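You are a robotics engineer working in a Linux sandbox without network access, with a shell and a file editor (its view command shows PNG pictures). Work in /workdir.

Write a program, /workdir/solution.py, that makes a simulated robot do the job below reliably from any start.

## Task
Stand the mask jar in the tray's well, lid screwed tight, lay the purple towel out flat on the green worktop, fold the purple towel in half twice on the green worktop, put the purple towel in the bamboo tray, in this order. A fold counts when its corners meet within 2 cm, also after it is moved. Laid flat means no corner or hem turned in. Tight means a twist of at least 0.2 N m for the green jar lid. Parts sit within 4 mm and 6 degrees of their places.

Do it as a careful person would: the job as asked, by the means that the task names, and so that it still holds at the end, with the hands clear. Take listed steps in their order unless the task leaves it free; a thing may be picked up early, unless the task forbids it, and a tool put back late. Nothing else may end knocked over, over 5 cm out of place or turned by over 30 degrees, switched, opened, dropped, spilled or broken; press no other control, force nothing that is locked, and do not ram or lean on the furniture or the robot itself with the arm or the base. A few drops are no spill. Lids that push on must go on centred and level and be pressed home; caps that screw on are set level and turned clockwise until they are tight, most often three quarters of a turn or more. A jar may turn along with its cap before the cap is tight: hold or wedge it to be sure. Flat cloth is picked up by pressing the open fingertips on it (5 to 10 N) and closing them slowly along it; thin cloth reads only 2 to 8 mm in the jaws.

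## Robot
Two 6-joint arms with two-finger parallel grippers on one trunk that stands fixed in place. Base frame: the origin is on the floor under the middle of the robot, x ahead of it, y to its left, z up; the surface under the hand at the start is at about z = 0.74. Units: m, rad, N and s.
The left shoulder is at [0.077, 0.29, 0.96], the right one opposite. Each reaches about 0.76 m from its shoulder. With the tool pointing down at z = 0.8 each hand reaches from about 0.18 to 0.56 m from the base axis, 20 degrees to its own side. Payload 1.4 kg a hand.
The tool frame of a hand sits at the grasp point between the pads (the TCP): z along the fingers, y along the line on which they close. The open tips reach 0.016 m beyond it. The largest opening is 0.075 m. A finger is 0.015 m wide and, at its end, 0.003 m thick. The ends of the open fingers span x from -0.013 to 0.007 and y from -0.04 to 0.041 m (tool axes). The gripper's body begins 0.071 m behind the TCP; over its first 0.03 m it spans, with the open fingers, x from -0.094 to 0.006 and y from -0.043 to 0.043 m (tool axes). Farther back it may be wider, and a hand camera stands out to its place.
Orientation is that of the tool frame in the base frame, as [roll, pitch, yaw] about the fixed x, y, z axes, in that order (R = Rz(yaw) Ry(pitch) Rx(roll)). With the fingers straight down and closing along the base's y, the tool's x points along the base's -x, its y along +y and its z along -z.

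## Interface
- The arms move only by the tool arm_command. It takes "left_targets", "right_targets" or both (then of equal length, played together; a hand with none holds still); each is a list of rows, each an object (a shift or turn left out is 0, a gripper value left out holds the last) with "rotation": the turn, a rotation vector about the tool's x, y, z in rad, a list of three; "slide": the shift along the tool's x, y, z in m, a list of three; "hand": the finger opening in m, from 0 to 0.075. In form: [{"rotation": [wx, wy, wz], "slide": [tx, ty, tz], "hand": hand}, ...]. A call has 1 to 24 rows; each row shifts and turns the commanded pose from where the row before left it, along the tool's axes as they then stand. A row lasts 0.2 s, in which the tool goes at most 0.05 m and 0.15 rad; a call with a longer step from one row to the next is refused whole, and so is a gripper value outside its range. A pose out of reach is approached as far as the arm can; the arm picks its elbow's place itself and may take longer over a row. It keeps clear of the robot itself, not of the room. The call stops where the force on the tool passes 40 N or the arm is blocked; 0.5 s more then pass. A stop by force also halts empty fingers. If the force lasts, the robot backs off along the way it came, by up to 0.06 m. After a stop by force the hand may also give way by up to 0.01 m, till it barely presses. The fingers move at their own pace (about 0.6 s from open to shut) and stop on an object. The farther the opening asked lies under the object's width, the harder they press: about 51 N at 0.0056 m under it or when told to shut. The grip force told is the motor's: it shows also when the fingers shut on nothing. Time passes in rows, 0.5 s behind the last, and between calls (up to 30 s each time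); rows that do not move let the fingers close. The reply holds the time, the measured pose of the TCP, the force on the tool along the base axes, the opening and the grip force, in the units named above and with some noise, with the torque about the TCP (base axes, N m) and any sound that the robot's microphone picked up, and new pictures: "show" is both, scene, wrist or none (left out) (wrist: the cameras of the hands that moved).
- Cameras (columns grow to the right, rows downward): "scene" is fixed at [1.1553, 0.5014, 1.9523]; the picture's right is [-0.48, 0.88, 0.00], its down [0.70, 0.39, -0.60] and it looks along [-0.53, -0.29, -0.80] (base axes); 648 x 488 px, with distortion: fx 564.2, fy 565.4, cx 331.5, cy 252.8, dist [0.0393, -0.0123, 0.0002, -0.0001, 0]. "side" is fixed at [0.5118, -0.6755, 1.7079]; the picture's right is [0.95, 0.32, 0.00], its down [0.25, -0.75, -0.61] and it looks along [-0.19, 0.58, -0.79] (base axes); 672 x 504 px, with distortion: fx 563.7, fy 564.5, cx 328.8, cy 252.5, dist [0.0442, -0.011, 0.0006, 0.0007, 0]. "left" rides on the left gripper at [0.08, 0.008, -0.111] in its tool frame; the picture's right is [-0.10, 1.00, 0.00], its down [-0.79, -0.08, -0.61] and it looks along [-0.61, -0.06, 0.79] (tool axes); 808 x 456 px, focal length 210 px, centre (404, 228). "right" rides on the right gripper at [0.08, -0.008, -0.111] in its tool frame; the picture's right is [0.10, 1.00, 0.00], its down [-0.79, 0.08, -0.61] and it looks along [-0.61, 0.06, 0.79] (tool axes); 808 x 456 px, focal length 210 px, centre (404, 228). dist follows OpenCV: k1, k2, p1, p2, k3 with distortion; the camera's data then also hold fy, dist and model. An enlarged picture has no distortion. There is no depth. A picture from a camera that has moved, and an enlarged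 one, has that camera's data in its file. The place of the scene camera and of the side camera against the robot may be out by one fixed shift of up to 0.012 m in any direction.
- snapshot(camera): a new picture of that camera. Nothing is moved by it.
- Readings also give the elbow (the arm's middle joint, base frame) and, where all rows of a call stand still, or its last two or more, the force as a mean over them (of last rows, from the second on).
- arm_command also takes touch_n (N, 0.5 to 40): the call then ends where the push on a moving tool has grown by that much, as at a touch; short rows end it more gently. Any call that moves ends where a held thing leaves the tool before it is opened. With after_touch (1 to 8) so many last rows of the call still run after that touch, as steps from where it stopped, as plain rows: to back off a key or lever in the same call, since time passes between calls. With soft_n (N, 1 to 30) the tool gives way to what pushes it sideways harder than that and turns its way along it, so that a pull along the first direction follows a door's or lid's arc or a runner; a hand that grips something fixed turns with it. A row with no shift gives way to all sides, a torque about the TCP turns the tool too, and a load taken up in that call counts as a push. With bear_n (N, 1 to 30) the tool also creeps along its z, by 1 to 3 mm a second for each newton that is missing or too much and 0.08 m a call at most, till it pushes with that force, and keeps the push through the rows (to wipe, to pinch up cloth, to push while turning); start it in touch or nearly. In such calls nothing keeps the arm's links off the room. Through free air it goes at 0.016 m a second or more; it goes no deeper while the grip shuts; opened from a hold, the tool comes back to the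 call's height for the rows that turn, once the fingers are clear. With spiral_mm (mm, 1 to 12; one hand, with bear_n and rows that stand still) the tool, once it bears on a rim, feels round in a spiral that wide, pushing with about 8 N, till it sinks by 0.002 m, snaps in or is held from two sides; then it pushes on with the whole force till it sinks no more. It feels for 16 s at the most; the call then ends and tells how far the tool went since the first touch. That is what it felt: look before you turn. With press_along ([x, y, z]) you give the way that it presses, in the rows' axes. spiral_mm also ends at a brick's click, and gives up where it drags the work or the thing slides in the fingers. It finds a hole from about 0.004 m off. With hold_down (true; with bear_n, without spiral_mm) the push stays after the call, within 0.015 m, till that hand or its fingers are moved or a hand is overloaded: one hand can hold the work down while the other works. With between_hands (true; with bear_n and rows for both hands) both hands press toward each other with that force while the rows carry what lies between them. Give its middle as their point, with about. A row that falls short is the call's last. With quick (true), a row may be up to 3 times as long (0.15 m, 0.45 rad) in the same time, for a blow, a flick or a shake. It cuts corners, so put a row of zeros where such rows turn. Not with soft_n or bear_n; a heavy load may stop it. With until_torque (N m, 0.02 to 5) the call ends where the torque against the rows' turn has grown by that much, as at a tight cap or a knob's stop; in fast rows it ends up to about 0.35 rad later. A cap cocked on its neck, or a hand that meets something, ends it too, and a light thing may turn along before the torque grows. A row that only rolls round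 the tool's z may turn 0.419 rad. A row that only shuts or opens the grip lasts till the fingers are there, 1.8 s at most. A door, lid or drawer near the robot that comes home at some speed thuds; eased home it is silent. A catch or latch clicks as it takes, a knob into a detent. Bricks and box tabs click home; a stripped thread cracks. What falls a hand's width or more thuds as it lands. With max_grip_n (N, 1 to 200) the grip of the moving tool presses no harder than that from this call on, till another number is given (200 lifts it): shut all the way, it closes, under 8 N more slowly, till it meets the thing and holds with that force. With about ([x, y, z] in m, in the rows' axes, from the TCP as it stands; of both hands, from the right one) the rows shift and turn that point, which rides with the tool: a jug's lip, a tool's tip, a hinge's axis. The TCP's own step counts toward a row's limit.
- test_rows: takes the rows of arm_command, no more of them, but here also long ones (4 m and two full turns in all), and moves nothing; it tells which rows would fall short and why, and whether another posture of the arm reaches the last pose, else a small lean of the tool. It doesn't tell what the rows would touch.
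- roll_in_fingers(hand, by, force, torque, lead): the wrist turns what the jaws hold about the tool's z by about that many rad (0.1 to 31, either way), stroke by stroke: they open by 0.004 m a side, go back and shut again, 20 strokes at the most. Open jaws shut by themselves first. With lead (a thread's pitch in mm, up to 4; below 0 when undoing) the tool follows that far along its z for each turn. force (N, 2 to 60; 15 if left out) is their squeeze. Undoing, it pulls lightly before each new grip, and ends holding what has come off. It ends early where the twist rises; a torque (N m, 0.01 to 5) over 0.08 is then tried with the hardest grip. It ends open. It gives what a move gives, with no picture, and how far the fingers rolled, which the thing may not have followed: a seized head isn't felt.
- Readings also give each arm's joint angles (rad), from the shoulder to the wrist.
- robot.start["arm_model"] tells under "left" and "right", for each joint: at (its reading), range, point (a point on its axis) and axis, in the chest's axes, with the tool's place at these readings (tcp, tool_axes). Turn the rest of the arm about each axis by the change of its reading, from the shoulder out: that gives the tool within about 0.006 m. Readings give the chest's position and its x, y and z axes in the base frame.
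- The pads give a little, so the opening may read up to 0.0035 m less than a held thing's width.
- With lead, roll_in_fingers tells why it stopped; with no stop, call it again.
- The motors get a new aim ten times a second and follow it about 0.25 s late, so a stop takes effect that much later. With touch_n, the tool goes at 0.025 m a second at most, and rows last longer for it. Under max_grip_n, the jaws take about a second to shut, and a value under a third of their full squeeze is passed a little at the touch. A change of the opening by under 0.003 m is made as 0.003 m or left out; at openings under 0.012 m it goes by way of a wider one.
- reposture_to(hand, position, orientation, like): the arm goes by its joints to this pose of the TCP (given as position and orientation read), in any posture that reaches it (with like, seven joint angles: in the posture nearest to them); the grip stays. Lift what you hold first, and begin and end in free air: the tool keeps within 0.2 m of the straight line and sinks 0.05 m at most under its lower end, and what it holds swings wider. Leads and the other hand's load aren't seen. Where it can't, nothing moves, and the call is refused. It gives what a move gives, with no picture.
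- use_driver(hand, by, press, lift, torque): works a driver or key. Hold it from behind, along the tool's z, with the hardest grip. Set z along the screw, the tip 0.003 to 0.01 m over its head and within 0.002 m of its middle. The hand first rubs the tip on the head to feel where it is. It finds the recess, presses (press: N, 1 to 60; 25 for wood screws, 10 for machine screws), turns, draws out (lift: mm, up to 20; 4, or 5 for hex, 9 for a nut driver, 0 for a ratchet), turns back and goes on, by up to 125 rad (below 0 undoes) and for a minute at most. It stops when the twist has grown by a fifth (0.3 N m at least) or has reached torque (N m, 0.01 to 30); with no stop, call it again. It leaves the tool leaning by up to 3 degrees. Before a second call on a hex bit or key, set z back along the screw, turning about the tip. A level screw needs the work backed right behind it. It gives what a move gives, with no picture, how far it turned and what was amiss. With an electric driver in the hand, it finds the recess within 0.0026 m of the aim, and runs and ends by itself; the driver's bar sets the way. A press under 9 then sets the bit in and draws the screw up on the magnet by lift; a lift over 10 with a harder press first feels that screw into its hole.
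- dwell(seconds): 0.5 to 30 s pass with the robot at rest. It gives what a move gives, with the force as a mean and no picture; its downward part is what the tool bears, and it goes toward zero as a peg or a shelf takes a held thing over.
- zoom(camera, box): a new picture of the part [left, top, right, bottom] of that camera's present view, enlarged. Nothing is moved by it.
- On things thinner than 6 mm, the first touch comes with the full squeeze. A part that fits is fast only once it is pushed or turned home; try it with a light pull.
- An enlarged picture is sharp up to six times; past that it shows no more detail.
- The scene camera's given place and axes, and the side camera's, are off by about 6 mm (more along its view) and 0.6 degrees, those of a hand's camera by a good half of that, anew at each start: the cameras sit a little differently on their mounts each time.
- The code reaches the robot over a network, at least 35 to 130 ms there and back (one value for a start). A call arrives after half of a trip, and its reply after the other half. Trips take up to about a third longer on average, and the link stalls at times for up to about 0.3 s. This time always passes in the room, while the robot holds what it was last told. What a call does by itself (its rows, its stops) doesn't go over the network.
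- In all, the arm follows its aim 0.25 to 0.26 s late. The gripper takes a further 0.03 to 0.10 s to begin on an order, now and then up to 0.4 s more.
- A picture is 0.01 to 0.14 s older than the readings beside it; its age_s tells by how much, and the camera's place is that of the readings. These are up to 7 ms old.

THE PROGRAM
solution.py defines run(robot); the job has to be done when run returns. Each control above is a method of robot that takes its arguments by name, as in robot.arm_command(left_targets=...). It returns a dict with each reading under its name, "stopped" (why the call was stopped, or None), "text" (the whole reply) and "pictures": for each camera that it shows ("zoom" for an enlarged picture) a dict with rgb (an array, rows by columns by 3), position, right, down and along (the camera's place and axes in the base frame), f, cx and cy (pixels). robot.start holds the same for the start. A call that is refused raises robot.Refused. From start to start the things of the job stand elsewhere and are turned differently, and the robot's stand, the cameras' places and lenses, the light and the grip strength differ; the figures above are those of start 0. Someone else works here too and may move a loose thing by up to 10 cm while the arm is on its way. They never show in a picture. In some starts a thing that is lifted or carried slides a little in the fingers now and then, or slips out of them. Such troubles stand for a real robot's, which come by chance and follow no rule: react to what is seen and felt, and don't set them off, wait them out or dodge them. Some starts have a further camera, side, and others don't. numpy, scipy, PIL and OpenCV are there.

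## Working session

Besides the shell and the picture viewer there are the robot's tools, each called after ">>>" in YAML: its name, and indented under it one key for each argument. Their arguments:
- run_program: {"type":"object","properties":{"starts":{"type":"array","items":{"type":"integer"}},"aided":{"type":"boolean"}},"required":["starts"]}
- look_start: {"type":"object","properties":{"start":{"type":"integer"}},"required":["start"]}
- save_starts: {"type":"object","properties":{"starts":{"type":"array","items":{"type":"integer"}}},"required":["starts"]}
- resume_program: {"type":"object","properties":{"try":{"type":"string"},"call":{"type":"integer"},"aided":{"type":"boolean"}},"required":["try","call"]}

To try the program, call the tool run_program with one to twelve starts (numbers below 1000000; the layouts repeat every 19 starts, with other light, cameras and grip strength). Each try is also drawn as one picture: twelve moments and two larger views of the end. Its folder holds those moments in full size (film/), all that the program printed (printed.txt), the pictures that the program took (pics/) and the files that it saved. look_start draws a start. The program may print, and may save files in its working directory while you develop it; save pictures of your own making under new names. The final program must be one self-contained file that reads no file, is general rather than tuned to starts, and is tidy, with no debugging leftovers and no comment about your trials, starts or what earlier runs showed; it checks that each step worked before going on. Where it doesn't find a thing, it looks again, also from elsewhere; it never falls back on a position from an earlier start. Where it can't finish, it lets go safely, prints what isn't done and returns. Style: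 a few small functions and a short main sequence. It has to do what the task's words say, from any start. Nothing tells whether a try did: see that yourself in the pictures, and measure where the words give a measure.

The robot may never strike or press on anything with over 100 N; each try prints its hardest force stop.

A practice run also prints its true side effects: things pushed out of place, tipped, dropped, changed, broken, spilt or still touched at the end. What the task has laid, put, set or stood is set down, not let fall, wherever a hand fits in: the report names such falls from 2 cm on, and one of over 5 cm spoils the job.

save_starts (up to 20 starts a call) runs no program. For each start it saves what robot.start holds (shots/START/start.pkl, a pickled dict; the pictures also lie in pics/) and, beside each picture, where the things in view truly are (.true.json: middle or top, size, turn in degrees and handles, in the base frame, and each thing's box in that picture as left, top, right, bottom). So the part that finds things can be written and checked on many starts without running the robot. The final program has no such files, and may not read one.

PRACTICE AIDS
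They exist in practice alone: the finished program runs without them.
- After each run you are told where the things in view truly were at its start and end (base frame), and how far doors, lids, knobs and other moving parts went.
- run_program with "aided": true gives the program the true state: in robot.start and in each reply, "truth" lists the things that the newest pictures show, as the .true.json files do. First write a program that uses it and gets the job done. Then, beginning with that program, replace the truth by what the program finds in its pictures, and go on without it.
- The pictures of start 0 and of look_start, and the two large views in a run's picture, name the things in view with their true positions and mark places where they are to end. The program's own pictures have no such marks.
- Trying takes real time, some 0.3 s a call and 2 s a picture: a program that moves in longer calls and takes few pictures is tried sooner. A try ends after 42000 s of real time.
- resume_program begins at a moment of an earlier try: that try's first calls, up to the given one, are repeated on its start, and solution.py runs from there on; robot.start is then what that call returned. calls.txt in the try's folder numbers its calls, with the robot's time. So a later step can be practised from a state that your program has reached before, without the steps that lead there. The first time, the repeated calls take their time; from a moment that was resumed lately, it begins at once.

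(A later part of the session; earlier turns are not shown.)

```bash
cd /workdir/dev && ls && ls parts && wc -l parts/*.py harness.py && cat exp46.py && cat parts/a_motion.py
```

```text
ba.py
build.py
cal1.py
cal2.py
cal3.py
col.py
exp1.py
exp10.py
exp11.py
exp12.py
exp13.py
exp14.py
exp15.py
exp16.py
exp17.py
exp18.py
exp19.py
exp2.py
exp20.py
exp21.py
exp22.py
exp23.py
exp24.py
exp25.py
exp26.py
exp27.py
exp28.py
exp3.py
exp30.py
exp31.py
exp32.py
exp33.py
exp34.py
exp35.py
exp36.py
exp37.py
exp38.py
exp39.py
exp4.py
exp40.py
exp41.py
exp42.py
exp43.py
exp44.py
exp45.py
exp46.py
exp5.py
exp6.py
exp7.py
exp8.py
exp9.py
fit1.py
fit2.py
fit3.py
free_ba.py
harness.py
kin.py
lib.py
mc.py
mm.py
mv.py
mz.py
ov.py
parts
r2.py
r3.py
r4.py
reach.py
sd.sh
tcal.py
tik.py
tips.py
util.py
v1.py
v10.py
v11.py
v12.py
v2.py
v3.py
v4.py
v5.py
v6.py
v7.py
v8.py
v9.py
a_motion.py
b_vision.py
c_things.py
d_jar.py
z_trace.py
  282 parts/a_motion.py
  327 parts/b_vision.py
  125 parts/c_things.py
  340 parts/d_jar.py
    4 parts/z_trace.py
  201 harness.py
 1279 total
def run(robot):
    t=time.time();b=begin(robot);b.tight=False
    try: persist(b,jar_step,put_back,12)
    finally: save_state(b);say('wall',time.time()-t)
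"""Close the mask jar and stand it in the tray's well; spread the towel, fold it twice and lay it in the tray."""
from functools import cached_property

import cv2
import numpy as np
from scipy import ndimage
from scipy.optimize import least_squares
from scipy.spatial.transform import Rotation

TOP = 0.74                      # height of the worktop
BAR = 0.15                      # how far forward the robot's own frame reaches
TIP = 0.016                     # how far the fingertips reach beyond the TCP
OPEN = 0.075
JOINTS = [0, 1, 3, 4, 5, 6]     # the readings that belong to real joints
STRAIGHTEST = 0.55              # the least elbow reading that is used
UP = np.array([0.0, 0.0, 1.0])
HAND = np.array([[x, y, z] for x, z in ((-0.1, -0.07), (-0.1, -0.11), (0.115, -0.09), (0.115, -0.13))
                 for y in (-0.055, 0.055)])      # corners of the gripper's body and of its camera, in the tool's axes


class Failed(Exception):
    """A step could not be done."""


# ---------------------------------------------------------------- geometry

def turn(vector):
    return cv2.Rodrigues(np.asarray(vector, float))[0]


def turn_between(first, second):
    return Rotation.from_matrix(second @ first.T).as_rotvec()


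def facing(yaw=0.0, pitch=0.0, roll=0.0):
    """Fingers down, the camera looking toward yaw; pitch swings the fingertips that way."""
    return turn([0, 0, yaw]) @ turn([0, -pitch, 0]) @ turn([roll, 0, 0]) @ np.diag([-1.0, 1.0, -1.0])


def at(point, height):
    """The place that lies by height over the worktop at a point of it."""
    return np.array([point[0], point[1], TOP + height])


def norm(vector):
    return np.linalg.norm(vector, axis=-1)


def unit(vector):
    return vector / np.maximum(norm(vector), 1e-9)[..., None]


def heading(vector):
    return np.arctan2(vector[1], vector[0])


def toward(angle):
    return np.array([np.cos(angle), np.sin(angle)])


def wrap(angle):
    return (angle + np.pi) % (2 * np.pi) - np.pi


def shifted(pose, shift):
    return pose[0] + shift, pose[1]


def backed_off(pose, by):
    return shifted(pose, -by * pose[1][:, 2])


def square_up(matrix):
    u, _, v = np.linalg.svd(matrix)
    return u @ v


# ---------------------------------------------------------------- arms

class Arm:
    """One arm's kinematics, with the errors of its readings: joint zeros, base place and tilt, camera mount."""

    def __init__(self, side, start):
        model = start["arm_model"][side]
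        chest = np.array(start["chest position"])
        self.side, self.sign = side, 1 if side == "left" else -1
        self.zero = np.array(model["at"])[JOINTS]
        self.limits = np.array(model["range"])[JOINTS]
        self.points = np.array(model["point"])[JOINTS] + chest
        self.axes = unit(np.array(model["axis"])[JOINTS])
        self.tool = np.array(model["tcp"]) + chest, square_up(np.array(model["tool_axes"]).T)
        self.errors = np.zeros(17)
        self.read(start)
        self.aim, self.lost, self.load = self.measured, False, None

    def read(self, reply):
        self.reply = reply
        self.joints = np.array(reply[self.side + "_joint angles"])[JOINTS]
        self.measured = (np.array(reply[self.side + "_position"]),
                         Rotation.from_euler("xyz", reply[self.side + "_orientation"]).as_matrix())
        self.gap = reply[self.side + "_finger_gap"]

    def chain(self, joints):
        axes, shift, points, ways = np.eye(3), np.zeros(3), [], []
        for point, axis, angle in zip(self.points, self.axes, joints - self.zero):
            points.append(axes @ point + shift)
            ways.append(axes @ axis)
            step = turn(axis * angle)
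            shift, axes = shift + axes @ (point - step @ point), axes @ step
        return axes @ self.tool[0] + shift, axes @ self.tool[1], np.array(points), np.array(ways)

    def corrected(self, joints, place, axes, errors, mount=False):
        """Where a frame that rides on the hand truly is, given where it was read."""
        read, true = self.chain(joints), self.chain(joints + errors[:6])
        place, axes = read[1].T @ (place - read[0]), read[1].T @ axes
        if mount:
            place, axes = place + errors[11:14], turn(errors[14:17]) @ axes
        tilt = turn([*errors[9:11], 0])
        place = true[0] + true[1] @ place - self.points[0]
        return self.points[0] + errors[6:9] + tilt @ place, tilt @ true[1] @ axes

    @property
    def pose(self):
        return self.corrected(self.joints, *self.measured, self.errors)

    def solve(self, place, axes):
        """The joint readings at which the tool truly has this pose, or None where it is out of reach."""
        tilt = turn([*self.errors[9:11], 0])
        place, axes = self.points[0] + tilt.T @ (place - self.points[0] - self.errors[6:9]), tilt.T @ axes
        wrist = place - 0.044 * axes[:, 0] - 0.186 * axes[:, 2] - self.points[0]
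        swing = heading(wrist)
        x, y, z = (turn([0, 0, -swing]) @ axes).T
        joints = np.array([-self.sign * swing, 0.5, 1.5, 1.0 - np.arctan2(z[0], -z[2]),
                           np.pi / 2 - self.sign * np.arcsin(z[1]), self.sign * np.arctan2(-x[1], y[1])])
        for _ in range(30):
            now, now_axes, points, ways = self.chain(joints)
            miss = np.r_[place - now, turn_between(now_axes, axes)]
            if norm(miss) < 1e-5:
                joints = joints - self.errors[:6]
                inside = (joints > self.limits[:, 0] + 0.04) & (joints < self.limits[:, 1] - 0.04)
                return joints if inside.all() and joints[2] > STRAIGHTEST else None
            slope = np.c_[np.cross(ways, now - points), ways].T
            step = np.linalg.solve(slope.T @ slope + 1e-6 * np.eye(6), slope.T @ miss)
            joints = joints + step * min(1.0, 0.4 / abs(step).max())
        return None

    def reaches(self, *poses):
        return all(self.solve(*pose) is not None for pose in poses)

    def lean(self, place, axes):
        """The axes with the fingertips swung outward no more than it takes to reach the place."""
        across = np.cross(unit((place - self.points[0]) * [1, 1, 0]), UP)
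        for angle in np.arange(0, 1.5, 0.04):
            if self.reaches((place, turn(angle * across) @ axes)):
                return turn(angle * across) @ axes
        raise Failed(f"the {self.side} hand can't reach {np.round(place, 2)}")

    def rows_to(self, poses):
        """The rows that lead the commanded pose through these true poses, and the pose at which they leave it."""
        rows, aim = [], self.aim
        for place, axes in poses:
            goal = self.chain(self.solve(place, self.lean(place, axes)))[:2]
            rows.append({"slide": (aim[1].T @ (goal[0] - aim[0])).tolist(),
                         "rotation": (aim[1].T @ turn_between(aim[1], goal[1])).tolist()})
            aim = goal
        return rows, aim

    @property
    def aimed(self):
        return self.corrected(self.joints, *self.aim, self.errors)

    def give(self, place, force):
        """How far below a surface the soft arm has to be aimed to press on it with this force."""
        return force * norm(np.array(place[:2]) - self.points[1, :2]) ** 2 / 60


def blend(first, second, share):
    return first[0] + share * (second[0] - first[0]), turn(share * turn_between(first[1], second[1])) @ first[1]


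def fill_in(paths, step):
    """The arms' paths with poses put between, so that they keep pace and no row is longer than step."""
    poses, last = {arm: [] for arm in paths}, {arm: arm.aimed for arm in paths}
    for goals in zip(*paths.values()):
        goals = dict(zip(paths, goals))
        count = max(max(norm(goal[0] - last[arm][0]), norm(turn_between(last[arm][1], goal[1])) * 0.27) / step
                    for arm, goal in goals.items())
        count = int(np.ceil(count - 0.01))
        for arm, goal in goals.items():
            poses[arm] += [blend(last[arm], goal, (i + 1) / count) for i in range(count)]
        last = goals
    return poses


class Body:
    """The robot, moved in true poses."""

    def __init__(self, robot):
        self.robot = robot
        self.left, self.right = self.arms = Arm("left", robot.start), Arm("right", robot.start)
        self.reply = robot.start

    def other(self, arm):
        return self.right if arm is self.left else self.left

    def take(self, reply):
        self.reply = reply
        for arm in self.arms:
            arm.read(reply)
        return reply

    def send(self, rows, **options):
        """Plays rows for one or both arms; gives why they were cut short, or None."""
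        for first in range(0, max(map(len, rows.values())), 24):
            targets = {arm.side + "_targets": part[first:first + 24] for arm, part in rows.items()}
            reply = self.take(self.robot.arm_command(**targets, **options))
            if reply["stopped"] or "approached as far as" in reply["text"]:
                for arm in rows:
                    arm.aim, arm.lost = arm.measured, True
                return reply["stopped"] or "out of reach"
        return None

    def move(self, paths, step=0.035, hand=None, rest=1, **options):
        """Takes the arms through their poses together. hand: an opening, or those at the start and the end."""
        for _ in range(6):
            plans = {arm: arm.rows_to(poses) for arm, poses in fill_in(paths, step).items()}
            if all(norm(row["slide"]) < 0.049 and norm(row["rotation"]) < 0.148 for rows, _ in plans.values() for row in rows):
                break
            step *= 0.8
        else:
            raise Failed("no smooth path was found")
        for arm, (rows, aim) in plans.items():
            arm.aim = aim
            if hand is not None:
                for row, opening in zip(rows, np.linspace(*np.broadcast_to(hand, 2), len(rows) + 1)[1:]):
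                    row["hand"] = float(opening)
        return self.send({arm: rows + [{}] * rest for arm, (rows, _) in plans.items()}, **options)

    def go(self, arm, *poses, **options):
        return self.move({arm: poses}, **options)

    def grip(self, arms, opening, force=200):
        return self.send({arm: [{"hand": opening}] for arm in arms}, max_grip_n=force)

    def settle(self, arm, *poses):
        """Goes through the poses, each time making up for how far the soft arm stayed off the one before."""
        for place, axes in poses:
            aimed, now = arm.aimed, arm.pose
            if self.go(arm, (place + aimed[0] - now[0], aimed[1] @ now[1].T @ axes), step=0.02, rest=2):
                raise Failed(f"the {arm.side} hand met something")

    def travel(self, goals, height=0.14, **options):
        """Takes the hands up to a height, across, and down to their goals."""
        def raised(pose):
            return shifted(pose, max(0, TOP + height - pose[0][2]) * UP)

        for arm in goals:
            if arm.lost:
                self.go(arm, raised(arm.aimed))
                self.renew_aim(arm)
        if self.move({arm: [raised(arm.aimed), raised(goal), goal] for arm, goal in goals.items()}, **options):
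            raise Failed("a hand was stopped on its way")

    def renew_aim(self, arm):
        """After a stop the commanded pose isn't known exactly: this sets it anew."""
        angles = Rotation.from_matrix(arm.aim[1]).as_euler("xyz")
        try:
            self.take(self.robot.reposture_to(hand=arm.side, position=arm.aim[0].tolist(), orientation=angles.tolist(),
                                              like=self.reply[arm.side + "_joint angles"]))
            arm.lost = False
        except self.robot.Refused:
            arm.aim = arm.measured

    def fits(self, arm, *poses):
        """Whether the arm reaches the poses with its hand clear of the robot's frame and of the furniture."""
        for place, axes in poses:
            x, y, height = (place + HAND @ axes.T - TOP * UP).T
            beyond = np.maximum(y - self.worktop.left, self.worktop.right - y)
            if ((x < BAR) & (abs(y) < 0.39) & (height < 0.22) | (x > self.worktop.far - 0.01) | (height < 0.03)
                    | (beyond > 0) & (height < 0.09) | (beyond > 0.12) & (height < 0.2)).any():
                return False
        return arm.reaches(*poses)
```

```bash
cd /workdir/dev && cat parts/b_vision.py parts/c_things.py
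```

```text
# ---------------------------------------------------------------- pictures

HAND_OUTLINE = np.array([[-0.34, -0.21], [0.36, -0.21], [0.93, 0.36], [0.7, 0.9], [0.5, 1.2], [-0.5, 1.2],
                         [-0.75, 0.8], [-0.96, 0.34]])       # where a hand's camera sees its own gripper
GREY = np.array([-0.21, -0.14])                              # the tint of white, grey and black things


def chroma(rgb, blur=0.8):
    """Log ratios of green to red and to blue: they hardly change with shade."""
    logs = np.log(cv2.GaussianBlur(rgb.astype(np.float32), (0, 0), blur) + 8)
    return logs[..., 1:2] - logs[..., 0::2]


class View:
    """A picture of a hand's camera, with that camera's true pose."""

    def __init__(self, picture, arm):
        self.rgb, self.arm, self.joints = picture["rgb"], arm, arm.joints
        self.focal, self.centre = picture["f"], np.array([picture["cx"], picture["cy"]]) - 0.5
        self.given = (np.array(picture["position"], float),
                      square_up(np.c_[picture["right"], picture["down"], picture["along"]]))
        self.place, self.axes = self.posed(arm.errors)

    def posed(self, errors):
        return self.arm.corrected(self.joints, *self.given, errors, mount=True)

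    @cached_property
    def tint(self):
        """Chroma against the worktop's."""
        return chroma(self.rgb) - self.arm.colour

    def pixels(self, points):
        seen = (np.asarray(points, float) - self.place) @ self.axes
        return self.centre + self.focal * seen[..., :2] / np.maximum(seen[..., 2:], 1e-3)

    def rays(self, pixels):
        flat = (np.asarray(pixels, float) - self.centre) / self.focal
        return np.concatenate([flat, np.ones_like(flat[..., :1])], -1) @ self.axes.T

    def ground(self, pixels, height=0.0):
        rays = self.rays(pixels)
        return self.place[:2] + rays[..., :2] * (TOP + height - self.place[2]) / rays[..., 2:]

    def beside_hand(self):
        mask = np.ones(self.rgb.shape[:2], np.uint8)
        cv2.fillPoly(mask, [np.round(self.centre + self.focal * HAND_OUTLINE).astype(np.int32)], 0)
        return mask

    @cached_property
    def clear(self):
        """Where the picture shows something other than the black parts of the robot."""
        dark = cv2.GaussianBlur(self.rgb, (0, 0), 1).max(2) < 95
        dark &= norm(self.tint - GREY) < 0.25
        dark = cv2.morphologyEx(dark.astype(np.uint8), cv2.MORPH_OPEN, np.ones((3, 3)))
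        return cv2.dilate(dark, np.ones((5, 5))) == 0


def sample(image, pixels, outside=0.0):
    return ndimage.map_coordinates(image.astype(np.float32), [pixels[..., 1], pixels[..., 0]], order=1, cval=outside)


class Grid:
    """A map of the worktop's plane as an array: rows along x, columns along y."""

    def __init__(self, low=(0.05, -0.65), high=(1.0, 0.7), cell=0.002):
        self.low, self.cell = np.array(low), cell
        self.shape = tuple(np.ceil((np.array(high) - low) / cell).astype(int))
        self.points = self.place(np.moveaxis(np.indices(self.shape), 0, -1))

    def place(self, index):
        return self.low + self.cell * np.asarray(index)

    def index(self, place):
        return (np.asarray(place)[..., :2] - self.low) / self.cell

    def read(self, image, places):
        return sample(image, self.index(places)[..., ::-1])

    def warp(self, view, image, height=0.0):
        pixels = view.pixels(np.dstack([self.points, np.full(self.shape, TOP + height)])).astype(np.float32)
        return cv2.remap(image.astype(np.float32), pixels, None, cv2.INTER_LINEAR)

    def share(self, views, test, height=0.0):
        """For each cell, the share of the views that see it in which it passes the test, and their number."""
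        passed, seen = np.zeros(self.shape), np.zeros(self.shape)
        for view in views:
            passed += self.warp(view, test(view) & view.clear, height)
            seen += self.warp(view, view.clear, height)
        return passed / np.maximum(seen, 0.5), seen


def worktop_colour(views):
    """The commonest chroma of what lies in front of the robot."""
    points = Grid((0.3, -0.15), (0.7, 0.38), 0.01).points.reshape(-1, 2)
    colours = []
    for view in views:
        pixels = view.pixels(np.c_[points, np.full(len(points), TOP)])
        pixels = pixels[(sample(view.beside_hand(), pixels) > 0.9) & (sample(view.rgb[..., 1], pixels) > 70)]
        colours.append(chroma(view.rgb)[tuple(pixels.astype(int).T[::-1])])
    colours = np.concatenate(colours)
    return np.median(colours[norm(colours - np.median(colours, axis=0)) < 0.08], axis=0)


def is_worktop(view):
    return norm(view.tint) < 0.09


def largest(mask):
    labels, count = ndimage.label(mask)
    return labels == 1 + np.argmax(np.bincount(labels.ravel())[1:]) if count else mask


def steepest(image, points, normals, reach, width=2.0):
    """Along each normal, where the image rises most: that pixel, the rise, and the values before and after it."""
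    steps = np.arange(-reach - width, reach + width + 0.01, 0.5)
    values = sample(image, points[:, None] + normals[:, None] * steps[:, None], np.nan)
    span = int(4 * width)
    rise = np.nan_to_num(values[:, span:] - values[:, :-span], nan=-1e3)
    best, rows = rise.argmax(1), np.arange(len(points))
    near = np.clip(best[:, None] + np.arange(-4, 5), 0, rise.shape[1] - 1)
    weight = np.maximum(rise[rows[:, None], near] - 0.6 * rise[rows, best, None], 1e-9)
    offset = -reach + 0.5 * (weight * near).sum(1) / weight.sum(1)
    inside = (best > 0) & (best < rise.shape[1] - 1) & (rise.min(1) > -1e3)
    return points + normals * offset[:, None], np.where(inside, rise[rows, best], 0.0)


def pixel_normals(view, points, along, across):
    """The pixels of points on a line, and unit normals to it in the picture on the side of across."""
    pixels = view.pixels(points)
    normals = unit(view.pixels(points + 1e-3 * along) - pixels)[:, ::-1] * [1, -1]
    side = np.sign(((view.pixels(points + 1e-3 * across) - pixels) * normals).sum(1))
    return pixels, normals * side[:, None]


# ---------------------------------------------------------------- calibration

SURVEY = [((0.28, 0.28, 0.98), (0.0, 0.0, 0.0)), ((0.38, 0.15, 0.96), (-0.4, 0.0, 0.0)),
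          ((0.46, 0.24, 0.92), (-0.9, 0.0, 0.0)), ((0.47, 0.32, 0.97), (-0.1, 0.2, 0.0)),
          ((0.38, 0.33, 0.95), (0.7, 0.0, 0.0)), ((0.36, 0.22, 0.93), (0.3, 0.35, 0.2)),
          ((0.30, 0.16, 0.93), (-0.1, 0.0, -0.25)), ((0.36, 0.25, 1.0), (-0.3, 0.0, 0.0))]
REST = (0.28, 0.41, 0.99), (-0.25, 0.0, 0.0)
FINGERTIPS = np.array([[0.0042, -0.0395, 0.016], [0.0045, 0.0391, 0.016]])   # as the camera sees the open fingers' ends
ERROR_SIZES = np.r_[[0.007] * 3, [0.05] * 3, [0.015] * 3, [0.01] * 2, [0.005] * 3, [0.005] * 3]
PLAY = np.r_[[0.0015] * 3, [0.0004] * 3]


class Worktop:
    """The worktop's rectangle: its turn, and how far its near, far, right and left edges lie from the origin."""

    def __init__(self, numbers):
        self.numbers = np.array(numbers, float)
        self.near, self.far, self.right, self.left = numbers[1:]
        self.axes = turn([0, 0, numbers[0]])

    def edge(self, which, shares):
        """Points along one edge, its direction, and the way inward."""
        across, along = (0, 1) if which < 2 else (1, 0)
        low, high = self.numbers[1 + 2 * along:3 + 2 * along]
        points = (self.numbers[1 + which] * self.axes[:, across] + TOP * UP
                  + np.outer(low + shares * (high - low), self.axes[:, along]))
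        return points, self.axes[:, along], self.axes[:, across] * (-1) ** which

    def room(self, places):
        """How far places lie inside the edges."""
        local = np.asarray(places)[..., :2] @ self.axes[:2, :2]
        return np.minimum(local - [self.near, self.right], [self.far, self.left] - local).min(-1)


def rough_worktop(views):
    grid = Grid(cell=0.004)
    green = grid.share(views, is_worktop)[0] > 0.4
    green = largest(ndimage.binary_opening(green, iterations=2))
    if green.sum() * grid.cell ** 2 < 0.2:
        raise Failed("the green worktop was not found")
    places = grid.points[green]
    angle = (np.radians(cv2.minAreaRect(places.astype(np.float32))[2]) + np.pi / 4) % (np.pi / 2) - np.pi / 4
    local = places @ turn([0, 0, angle])[:2, :2]
    return Worktop(np.r_[angle, np.percentile(local, [0.1, 99.9], axis=0).T.ravel()])


def worktop_edges(views, worktop, reach):
    """Rows of view, edge and the ray in the camera's axes, for the points at which the views show an edge."""
    found = []
    for number, view in enumerate(views):
        green = cv2.GaussianBlur(view.rgb.astype(np.float32) @ np.float32([-0.6, 1, -0.4]), (0, 0), 0.7)
        clear, plain = view.clear & (view.beside_hand() > 0), is_worktop(view)
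        for which in range(4):
            points, along, inward = worktop.edge(which, np.linspace(0.03, 0.97, 50))
            pixels, normals = pixel_normals(view, points, along, inward)
            pixels, rise = steepest(green, pixels, normals, reach)
            good = (rise > 10) & (sample(plain, pixels + 4 * normals) > 0.9) & (sample(clear, pixels - 3 * normals) > 0.9)
            rays = view.rays(pixels[good]) @ view.axes
            found.append(np.c_[np.tile([number, which], (len(rays), 1)), rays])
    return np.concatenate(found)


def shared_features(views):
    """Rows of two views and the rays, in their cameras' axes, to a feature that both show."""
    sift, matcher = cv2.SIFT_create(700, contrastThreshold=0.015, enable_precise_upscale=True), cv2.BFMatcher()
    marks, rays, found = [], [], []
    for view in views:
        mask = view.beside_hand() & view.clear
        keys, mark = sift.detectAndCompute(cv2.cvtColor(view.rgb, cv2.COLOR_RGB2GRAY), mask)
        marks.append(mark)
        rays.append(view.rays(np.reshape([key.pt for key in keys], (-1, 2))) @ view.axes)
    for i in range(len(views)):
        for j in range(i):
            if min(len(rays[i]), len(rays[j])) > 10:
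                pairs = sorted((a.distance / (b.distance + 1e-6), a.queryIdx, a.trainIdx)
                               for a, b in matcher.knnMatch(marks[i], marks[j], k=2))
                found += [np.r_[i, j, rays[i][a], rays[j][b]] for ratio, a, b in pairs[:80] if ratio < 0.72]
    return np.array(found)


def seen_fingertips(views):
    """The rays, in the camera's axes, to the ends of the open fingers, which stay put while all else moves."""
    image = np.median([view.rgb[185:245, 320:490].max(2) for view in views], axis=0).astype(np.float32)
    image = cv2.resize(image, None, fx=4, fy=4, interpolation=cv2.INTER_CUBIC)
    dark = image < (np.percentile(image, 3) + np.median(image)) / 2
    tips = []
    for first in (0, 340):
        rows, columns = np.nonzero(largest(dark[:, first:first + 340]))
        end = rows < rows.min() + 8
        tips.append([320 + (first + columns[end].mean() - 1.5) / 4, 185 + (rows.min() - 2) / 4])
    return (np.array(tips) - views[0].centre) / views[0].focal


def calibrate(arms, views):
    """Fits the arms' errors, so that all views agree on their features and on a level, square worktop."""
    pairs = shared_features(views)
    first, second = pairs[:, :2].astype(int).T
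    owner = [arms.index(view.arm) for view in views]
    tips = [seen_fingertips([view for view in views if view.arm is arm]) for arm in arms]
    sizes = np.r_[ERROR_SIZES, ERROR_SIZES, np.ones(5), np.tile(PLAY, len(views))]
    focal, edges = views[0].focal, np.zeros((0, 5))

    def cameras(x):
        poses = [view.posed(x[17 * k:17 * k + 17]) for view, k in zip(views, owner)]
        return np.array([pose[0] for pose in poses]), np.array([pose[1] for pose in poses])

    def tip_misses(x):
        misses = []
        for k, arm in enumerate(arms):
            view, errors = views[owner.index(k)], x[17 * k:17 * k + 17]
            tool, camera = arm.corrected(view.joints, *arm.chain(view.joints)[:2], errors), view.posed(errors)
            seen = (tool[0] + FINGERTIPS @ tool[1].T - camera[0]) @ camera[1]
            misses.append((seen[:, :2] / seen[:, 2:] - tips[k]).ravel() * focal)
        return np.concatenate(misses)

    def misses(x, places, axes):
        play = x[39:].reshape(-1, 6)
        places, axes = places + play[:, 3:], Rotation.from_rotvec(play[:, :3]).as_matrix() @ axes
        a, b = np.einsum("nij,nj->ni", axes[first], pairs[:, 2:5]), np.einsum("nij,nj->ni", axes[second], pairs[:, 5:])
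        base = places[first] - places[second]
        across_a, across_b = np.cross(base, a), np.cross(base, b)
        features = (across_a * b).sum(1) / np.hypot(norm(across_a), norm(across_b) + 1e-9)
        number, which = edges[:, :2].astype(int).T
        lines = [Worktop(x[34:39]).edge(k, np.zeros(1)) for k in range(4)]
        point, along = np.array([line[0][0] for line in lines]), np.array([line[1] for line in lines])
        plane = np.einsum("nji,nj->ni", axes[number], np.cross(point[which] - places[number], along[which]))
        return focal * np.r_[features, (plane * edges[:, 2:]).sum(1) / norm(plane[:, :2])]

    def adjust(x, scales):
        for scale in scales:
            posed, nudges = cameras(x), 1e-6 * np.eye(len(x))
            now, tip = misses(x, *posed), tip_misses(x)
            slope = np.stack([misses(x + d, *(cameras(x + d) if k < 34 else posed)) - now
                              for k, d in enumerate(nudges)], 1) / 1e-6
            tip_slope = np.stack([tip_misses(x + d) - tip if k < 34 else 0 * tip for k, d in enumerate(nudges)], 1) / 1e-6
            weight = 0.5 * scale ** 2 / (scale ** 2 + now ** 2) ** 2
            tip_weight = 4 / (1 + (tip / 10) ** 2)
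            prior = np.where(sizes < 1, sizes ** -2, 0)
            x = x - np.linalg.solve((slope.T * weight) @ slope + (tip_slope.T * tip_weight) @ tip_slope + np.diag(prior + 10),
                                    slope.T @ (weight * now) + tip_slope.T @ (tip_weight * tip) + prior * x)
        for k, arm in enumerate(arms):
            arm.errors = x[17 * k:17 * k + 17]
        for view, play in zip(views, x[39:].reshape(-1, 6)):
            place, axes = view.posed(view.arm.errors)
            view.place, view.axes = place + play[3:], turn(play[:3]) @ axes
        return x, now

    x, _ = adjust(np.zeros(len(sizes)), (25, 15, 8, 4, 2, 1, 1))
    x[34:39] = rough_worktop(views).numbers
    for reach, scales in ((14, (6, 3, 2)), (5, (1.5, 1, 0.7, 0.7))):
        edges = worktop_edges(views, Worktop(x[34:39]), reach)
        x, left = adjust(x, scales)
    if (abs(left[:len(pairs)]) < 1).sum() < 200 or (abs(left[len(pairs):]) < 1).sum() < 150:
        raise Failed("the hands' cameras could not be calibrated")
    return Worktop(x[34:39])


def station(arm, numbers):
    """The pose that is given for the left hand, mirrored for the right one."""
    (x, y, z), (yaw, pitch, roll) = numbers
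    return np.array([x, arm.sign * y, z]), facing(arm.sign * yaw, pitch, arm.sign * roll)


def scan(body, stations=(SURVEY[1], SURVEY[3], REST)):
    """Looks round with both hands, which end at rest; keeps the views."""
    body.views = []
    for one in stations:
        body.travel({arm: station(arm, one) for arm in body.arms}, rest=2, hand=OPEN, show="wrist")
        body.views += [View(body.reply["pictures"][arm.side], arm) for arm in body.arms]
    return body.views


def survey(body):
    """The first look round, by which the hands are calibrated."""
    views = scan(body, SURVEY + [REST])
    for arm in body.arms:
        arm.colour = worktop_colour([view for view in views if view.arm is arm])
    body.worktop = calibrate(body.arms, views)
    return views


def look(body, arm, points=None):
    """A new view of a hand's camera; with points, enlarged to the part that holds them."""
    if points is None:
        return View(body.robot.snapshot(camera=arm.side)["pictures"][arm.side], arm)
    whole = look(body, arm)
    pixels, size = whole.pixels(points), np.array(whole.rgb.shape[1::-1])
    half = np.clip((np.ptp(pixels, axis=0) / size).max(), 1 / 6, 1) * size / 2
    middle = np.clip((pixels.min(0) + pixels.max(0)) / 2, half, size - half)
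    box = [int(round(edge)) for edge in (*(middle - half), *(middle + half))]
    return View(body.robot.zoom(camera=arm.side, box=box)["pictures"]["zoom"], arm)


# ---------------------------------------------------------------- finding the jar, its lid and the tray

def is_lid(view):
    return (view.tint[..., 0] > 0.14) & (view.tint[..., 1] > 0.03)


def is_jar(view):
    return (abs(view.tint - [-0.2, -0.07]) < [0.13, 0.19]).all(-1)


def is_cream(view):
    return norm(view.tint - [-0.11, 0.06]) < 0.07


def is_tray(view):
    return (view.tint[..., 0] < -0.17) & (view.tint[..., 1] > 0.05)


def is_towel(view):
    return (view.tint[..., 0] < -0.22) & (view.tint[..., 1] < -0.34)


class Round:
    """A round thing: the height at which it is held, and its circular edges as radius, height and the colour inside."""

    def __init__(self, name, level, circles):
        self.name, self.level, self.tests = name, level, [circle[2] for circle in circles]
        angles = np.linspace(0, 2 * np.pi, 48, endpoint=False)
        self.circle = np.repeat(np.arange(len(circles)), len(angles))
        self.outward = np.tile(np.c_[np.cos(angles), np.sin(angles), 0 * angles], (len(circles), 1))
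        radius, height = np.array([circle[:2] for circle in circles])[self.circle].T
        self.points = radius[:, None] * self.outward + height[:, None] * UP
        self.height = height.max()


LID = Round("the lid", 0.009, [(0.028, 0.014, is_lid), (0.028, 0.0, is_lid)])
OPEN_JAR = Round("the jar", 0.022, [(0.0238, 0.048, is_jar), (0.0205, 0.048, is_jar), (0.027, 0.036, is_jar), (0.0265, 0.001, is_jar)])
SHUT_JAR = Round("the closed jar", 0.043, [(0.028, 0.053, is_lid), (0.028, 0.039, is_lid), (0.0265, 0.001, is_jar)])
JAR_FROM_BELOW = Round("the jar", 0.015, [(0.028, 0.053, is_lid), (0.028, 0.039, is_lid), (0.0265, 0.001, lambda view: view.clear)])
WELL = Round("the well", 0.02, [(0.0333, 0.0225, is_tray), (0.0302, 0.0225, is_tray), (0.028, 0.0195, is_tray), (0.028, 0.005, is_tray)])


def spot(body, thing):
    """Where the last look round showed the lid's green or, in the open jar, the cream."""
    grid = Grid(cell=0.003)
    share = grid.share(body.views, is_cream if thing is OPEN_JAR else is_lid, thing.height - 0.005)[0]
    share = ndimage.white_tophat(ndimage.gaussian_filter(share, 1), round(0.08 / grid.cell))
    score = ndimage.gaussian_filter(share, 0.012 / grid.cell) * (body.worktop.room(grid.points) > 0.01)
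    if score.max() < 0.2:
        raise Failed(f"{thing.name} was not found")
    return grid.points.reshape(-1, 2)[score.argmax()]


def lid_height(body, point):
    """The height at which the views agree best on the lid."""
    grid, heights = Grid(point - 0.09, point + 0.09, 0.003), np.arange(0, 0.09, 0.005)
    shares = [grid.share(body.views, is_lid, height)[0] for height in heights]
    return heights[np.argmax([(share ** 2).sum() / (share.sum() + 1) for share in shares])]


def match(view, thing, poses, ways, reach, hidden):
    """Shifts each pose of a thing along two ways till its circles lie on edges of the view; gives the best, and how well."""
    colours = np.array([test(view) for test in thing.tests])
    scale, corner = view.focal / norm(poses[0][0] - view.place), np.array(view.rgb.shape[1::-1]) - 1
    for step, count in ((0.001, round(reach / 0.001)), (0.00025, 5)):
        logs = np.log(cv2.GaussianBlur(view.rgb.astype(np.float32), (0, 0), 0.7 + 0.5 * step * scale) + 20)
        logs[hidden] = np.nan
        steps = step * np.arange(-count, count + 1)
        shifts, found = np.stack(np.meshgrid(steps, steps), -1).reshape(-1, 2) @ ways, []
        for place, axes in poses:
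            deep, *sides = (view.pixels(place + shifts[:, None] + (thing.points + side * thing.outward) @ axes.T)
                            for side in (-0.0015, -step - 0.0003, step + 0.0003))
            inner, outer = (cv2.remap(logs, np.float32(side), None, cv2.INTER_LINEAR, borderValue=(np.nan,) * 3) for side in sides)
            column, row = np.moveaxis(np.clip(deep + 0.5, 0, corner).astype(int), -1, 0)
            scores = np.nan_to_num(np.sqrt(norm(inner - outer)) * colours[thing.circle, row, column] - 0.22).mean(1)
            found.append(((place + shifts[scores.argmax()], axes), scores.max() - 0.1 * norm(turn_between(poses[0][1], axes))))
        poses = [pose for pose, _ in found]
    return max(found, key=lambda one: one[1])


def outline(view, thing, pose):
    """The part of the view that a thing covers."""
    corners = cv2.convexHull(np.int32(view.pixels(pose[0] + (thing.points + 0.001 * thing.outward) @ pose[1].T)))
    return cv2.fillConvexPoly(np.zeros(view.rgb.shape[:2], np.uint8), corners, 1) > 0


def surroundings(point, top, bottom=0.0):
    return np.array([at(point, height) + [x, y, 0] for x in (-0.045, 0.045) for y in (-0.045, 0.045) for height in (bottom, top)])


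def measure(view, thing, point, height=0.0, hidden=False, reach=0.017):
    """Just where an upright thing is that is expected near a point."""
    hidden = hidden | ~view.clear
    pose, score = match(view, thing, [(at(point, height), np.eye(3))], np.eye(3)[:2], reach, hidden)
    shown = outline(view, thing, pose) & ~hidden
    share = (np.any([test(view) for test in thing.tests], axis=0) & shown).sum() / (shown.sum() + 1)
    trace("measure", view, thing, pose, score, share)
    if share < 0.5:
        raise Failed(f"{thing.name} isn't where it was seen")
    return pose[0][:2]


def find_tray(body):
    """The middle of the tray's far end, and the way from its big compartment to there."""
    grid = Grid()
    mask = grid.share([view for view in body.views if view.arm is body.right], is_tray, 0.026)[0] > 0.8
    mask &= body.worktop.room(grid.points) > -0.005
    mask = largest(ndimage.binary_opening(ndimage.binary_closing(mask, iterations=3), iterations=3))
    if mask.sum() * grid.cell ** 2 < 0.04:
        raise Failed("the tray was not found")
    corners = cv2.boxPoints(cv2.minAreaRect(np.float32(grid.points[mask] * 1000))) / 1000
    along = max(corners[1] - corners[0], corners[2] - corners[1], key=norm)
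    along = along * np.sign(along[0])
    return corners.mean(0) + along / 2, unit(along)


def clearance(body, places, others):
    """How far places lie from the towel, the tray and the round things at the other points."""
    grid = Grid(cell=0.004)
    taken = (grid.share(body.views, is_towel, 0.01)[0] > 0.5) | (grid.share(body.views, is_tray, 0.02)[0] > 0.6)
    taken = ndimage.binary_opening(taken, iterations=2)
    room = grid.read(ndimage.distance_transform_edt(~taken) * grid.cell, places)
    return np.min([room] + [norm(places - point) - 0.028 for point in others], axis=0)
```

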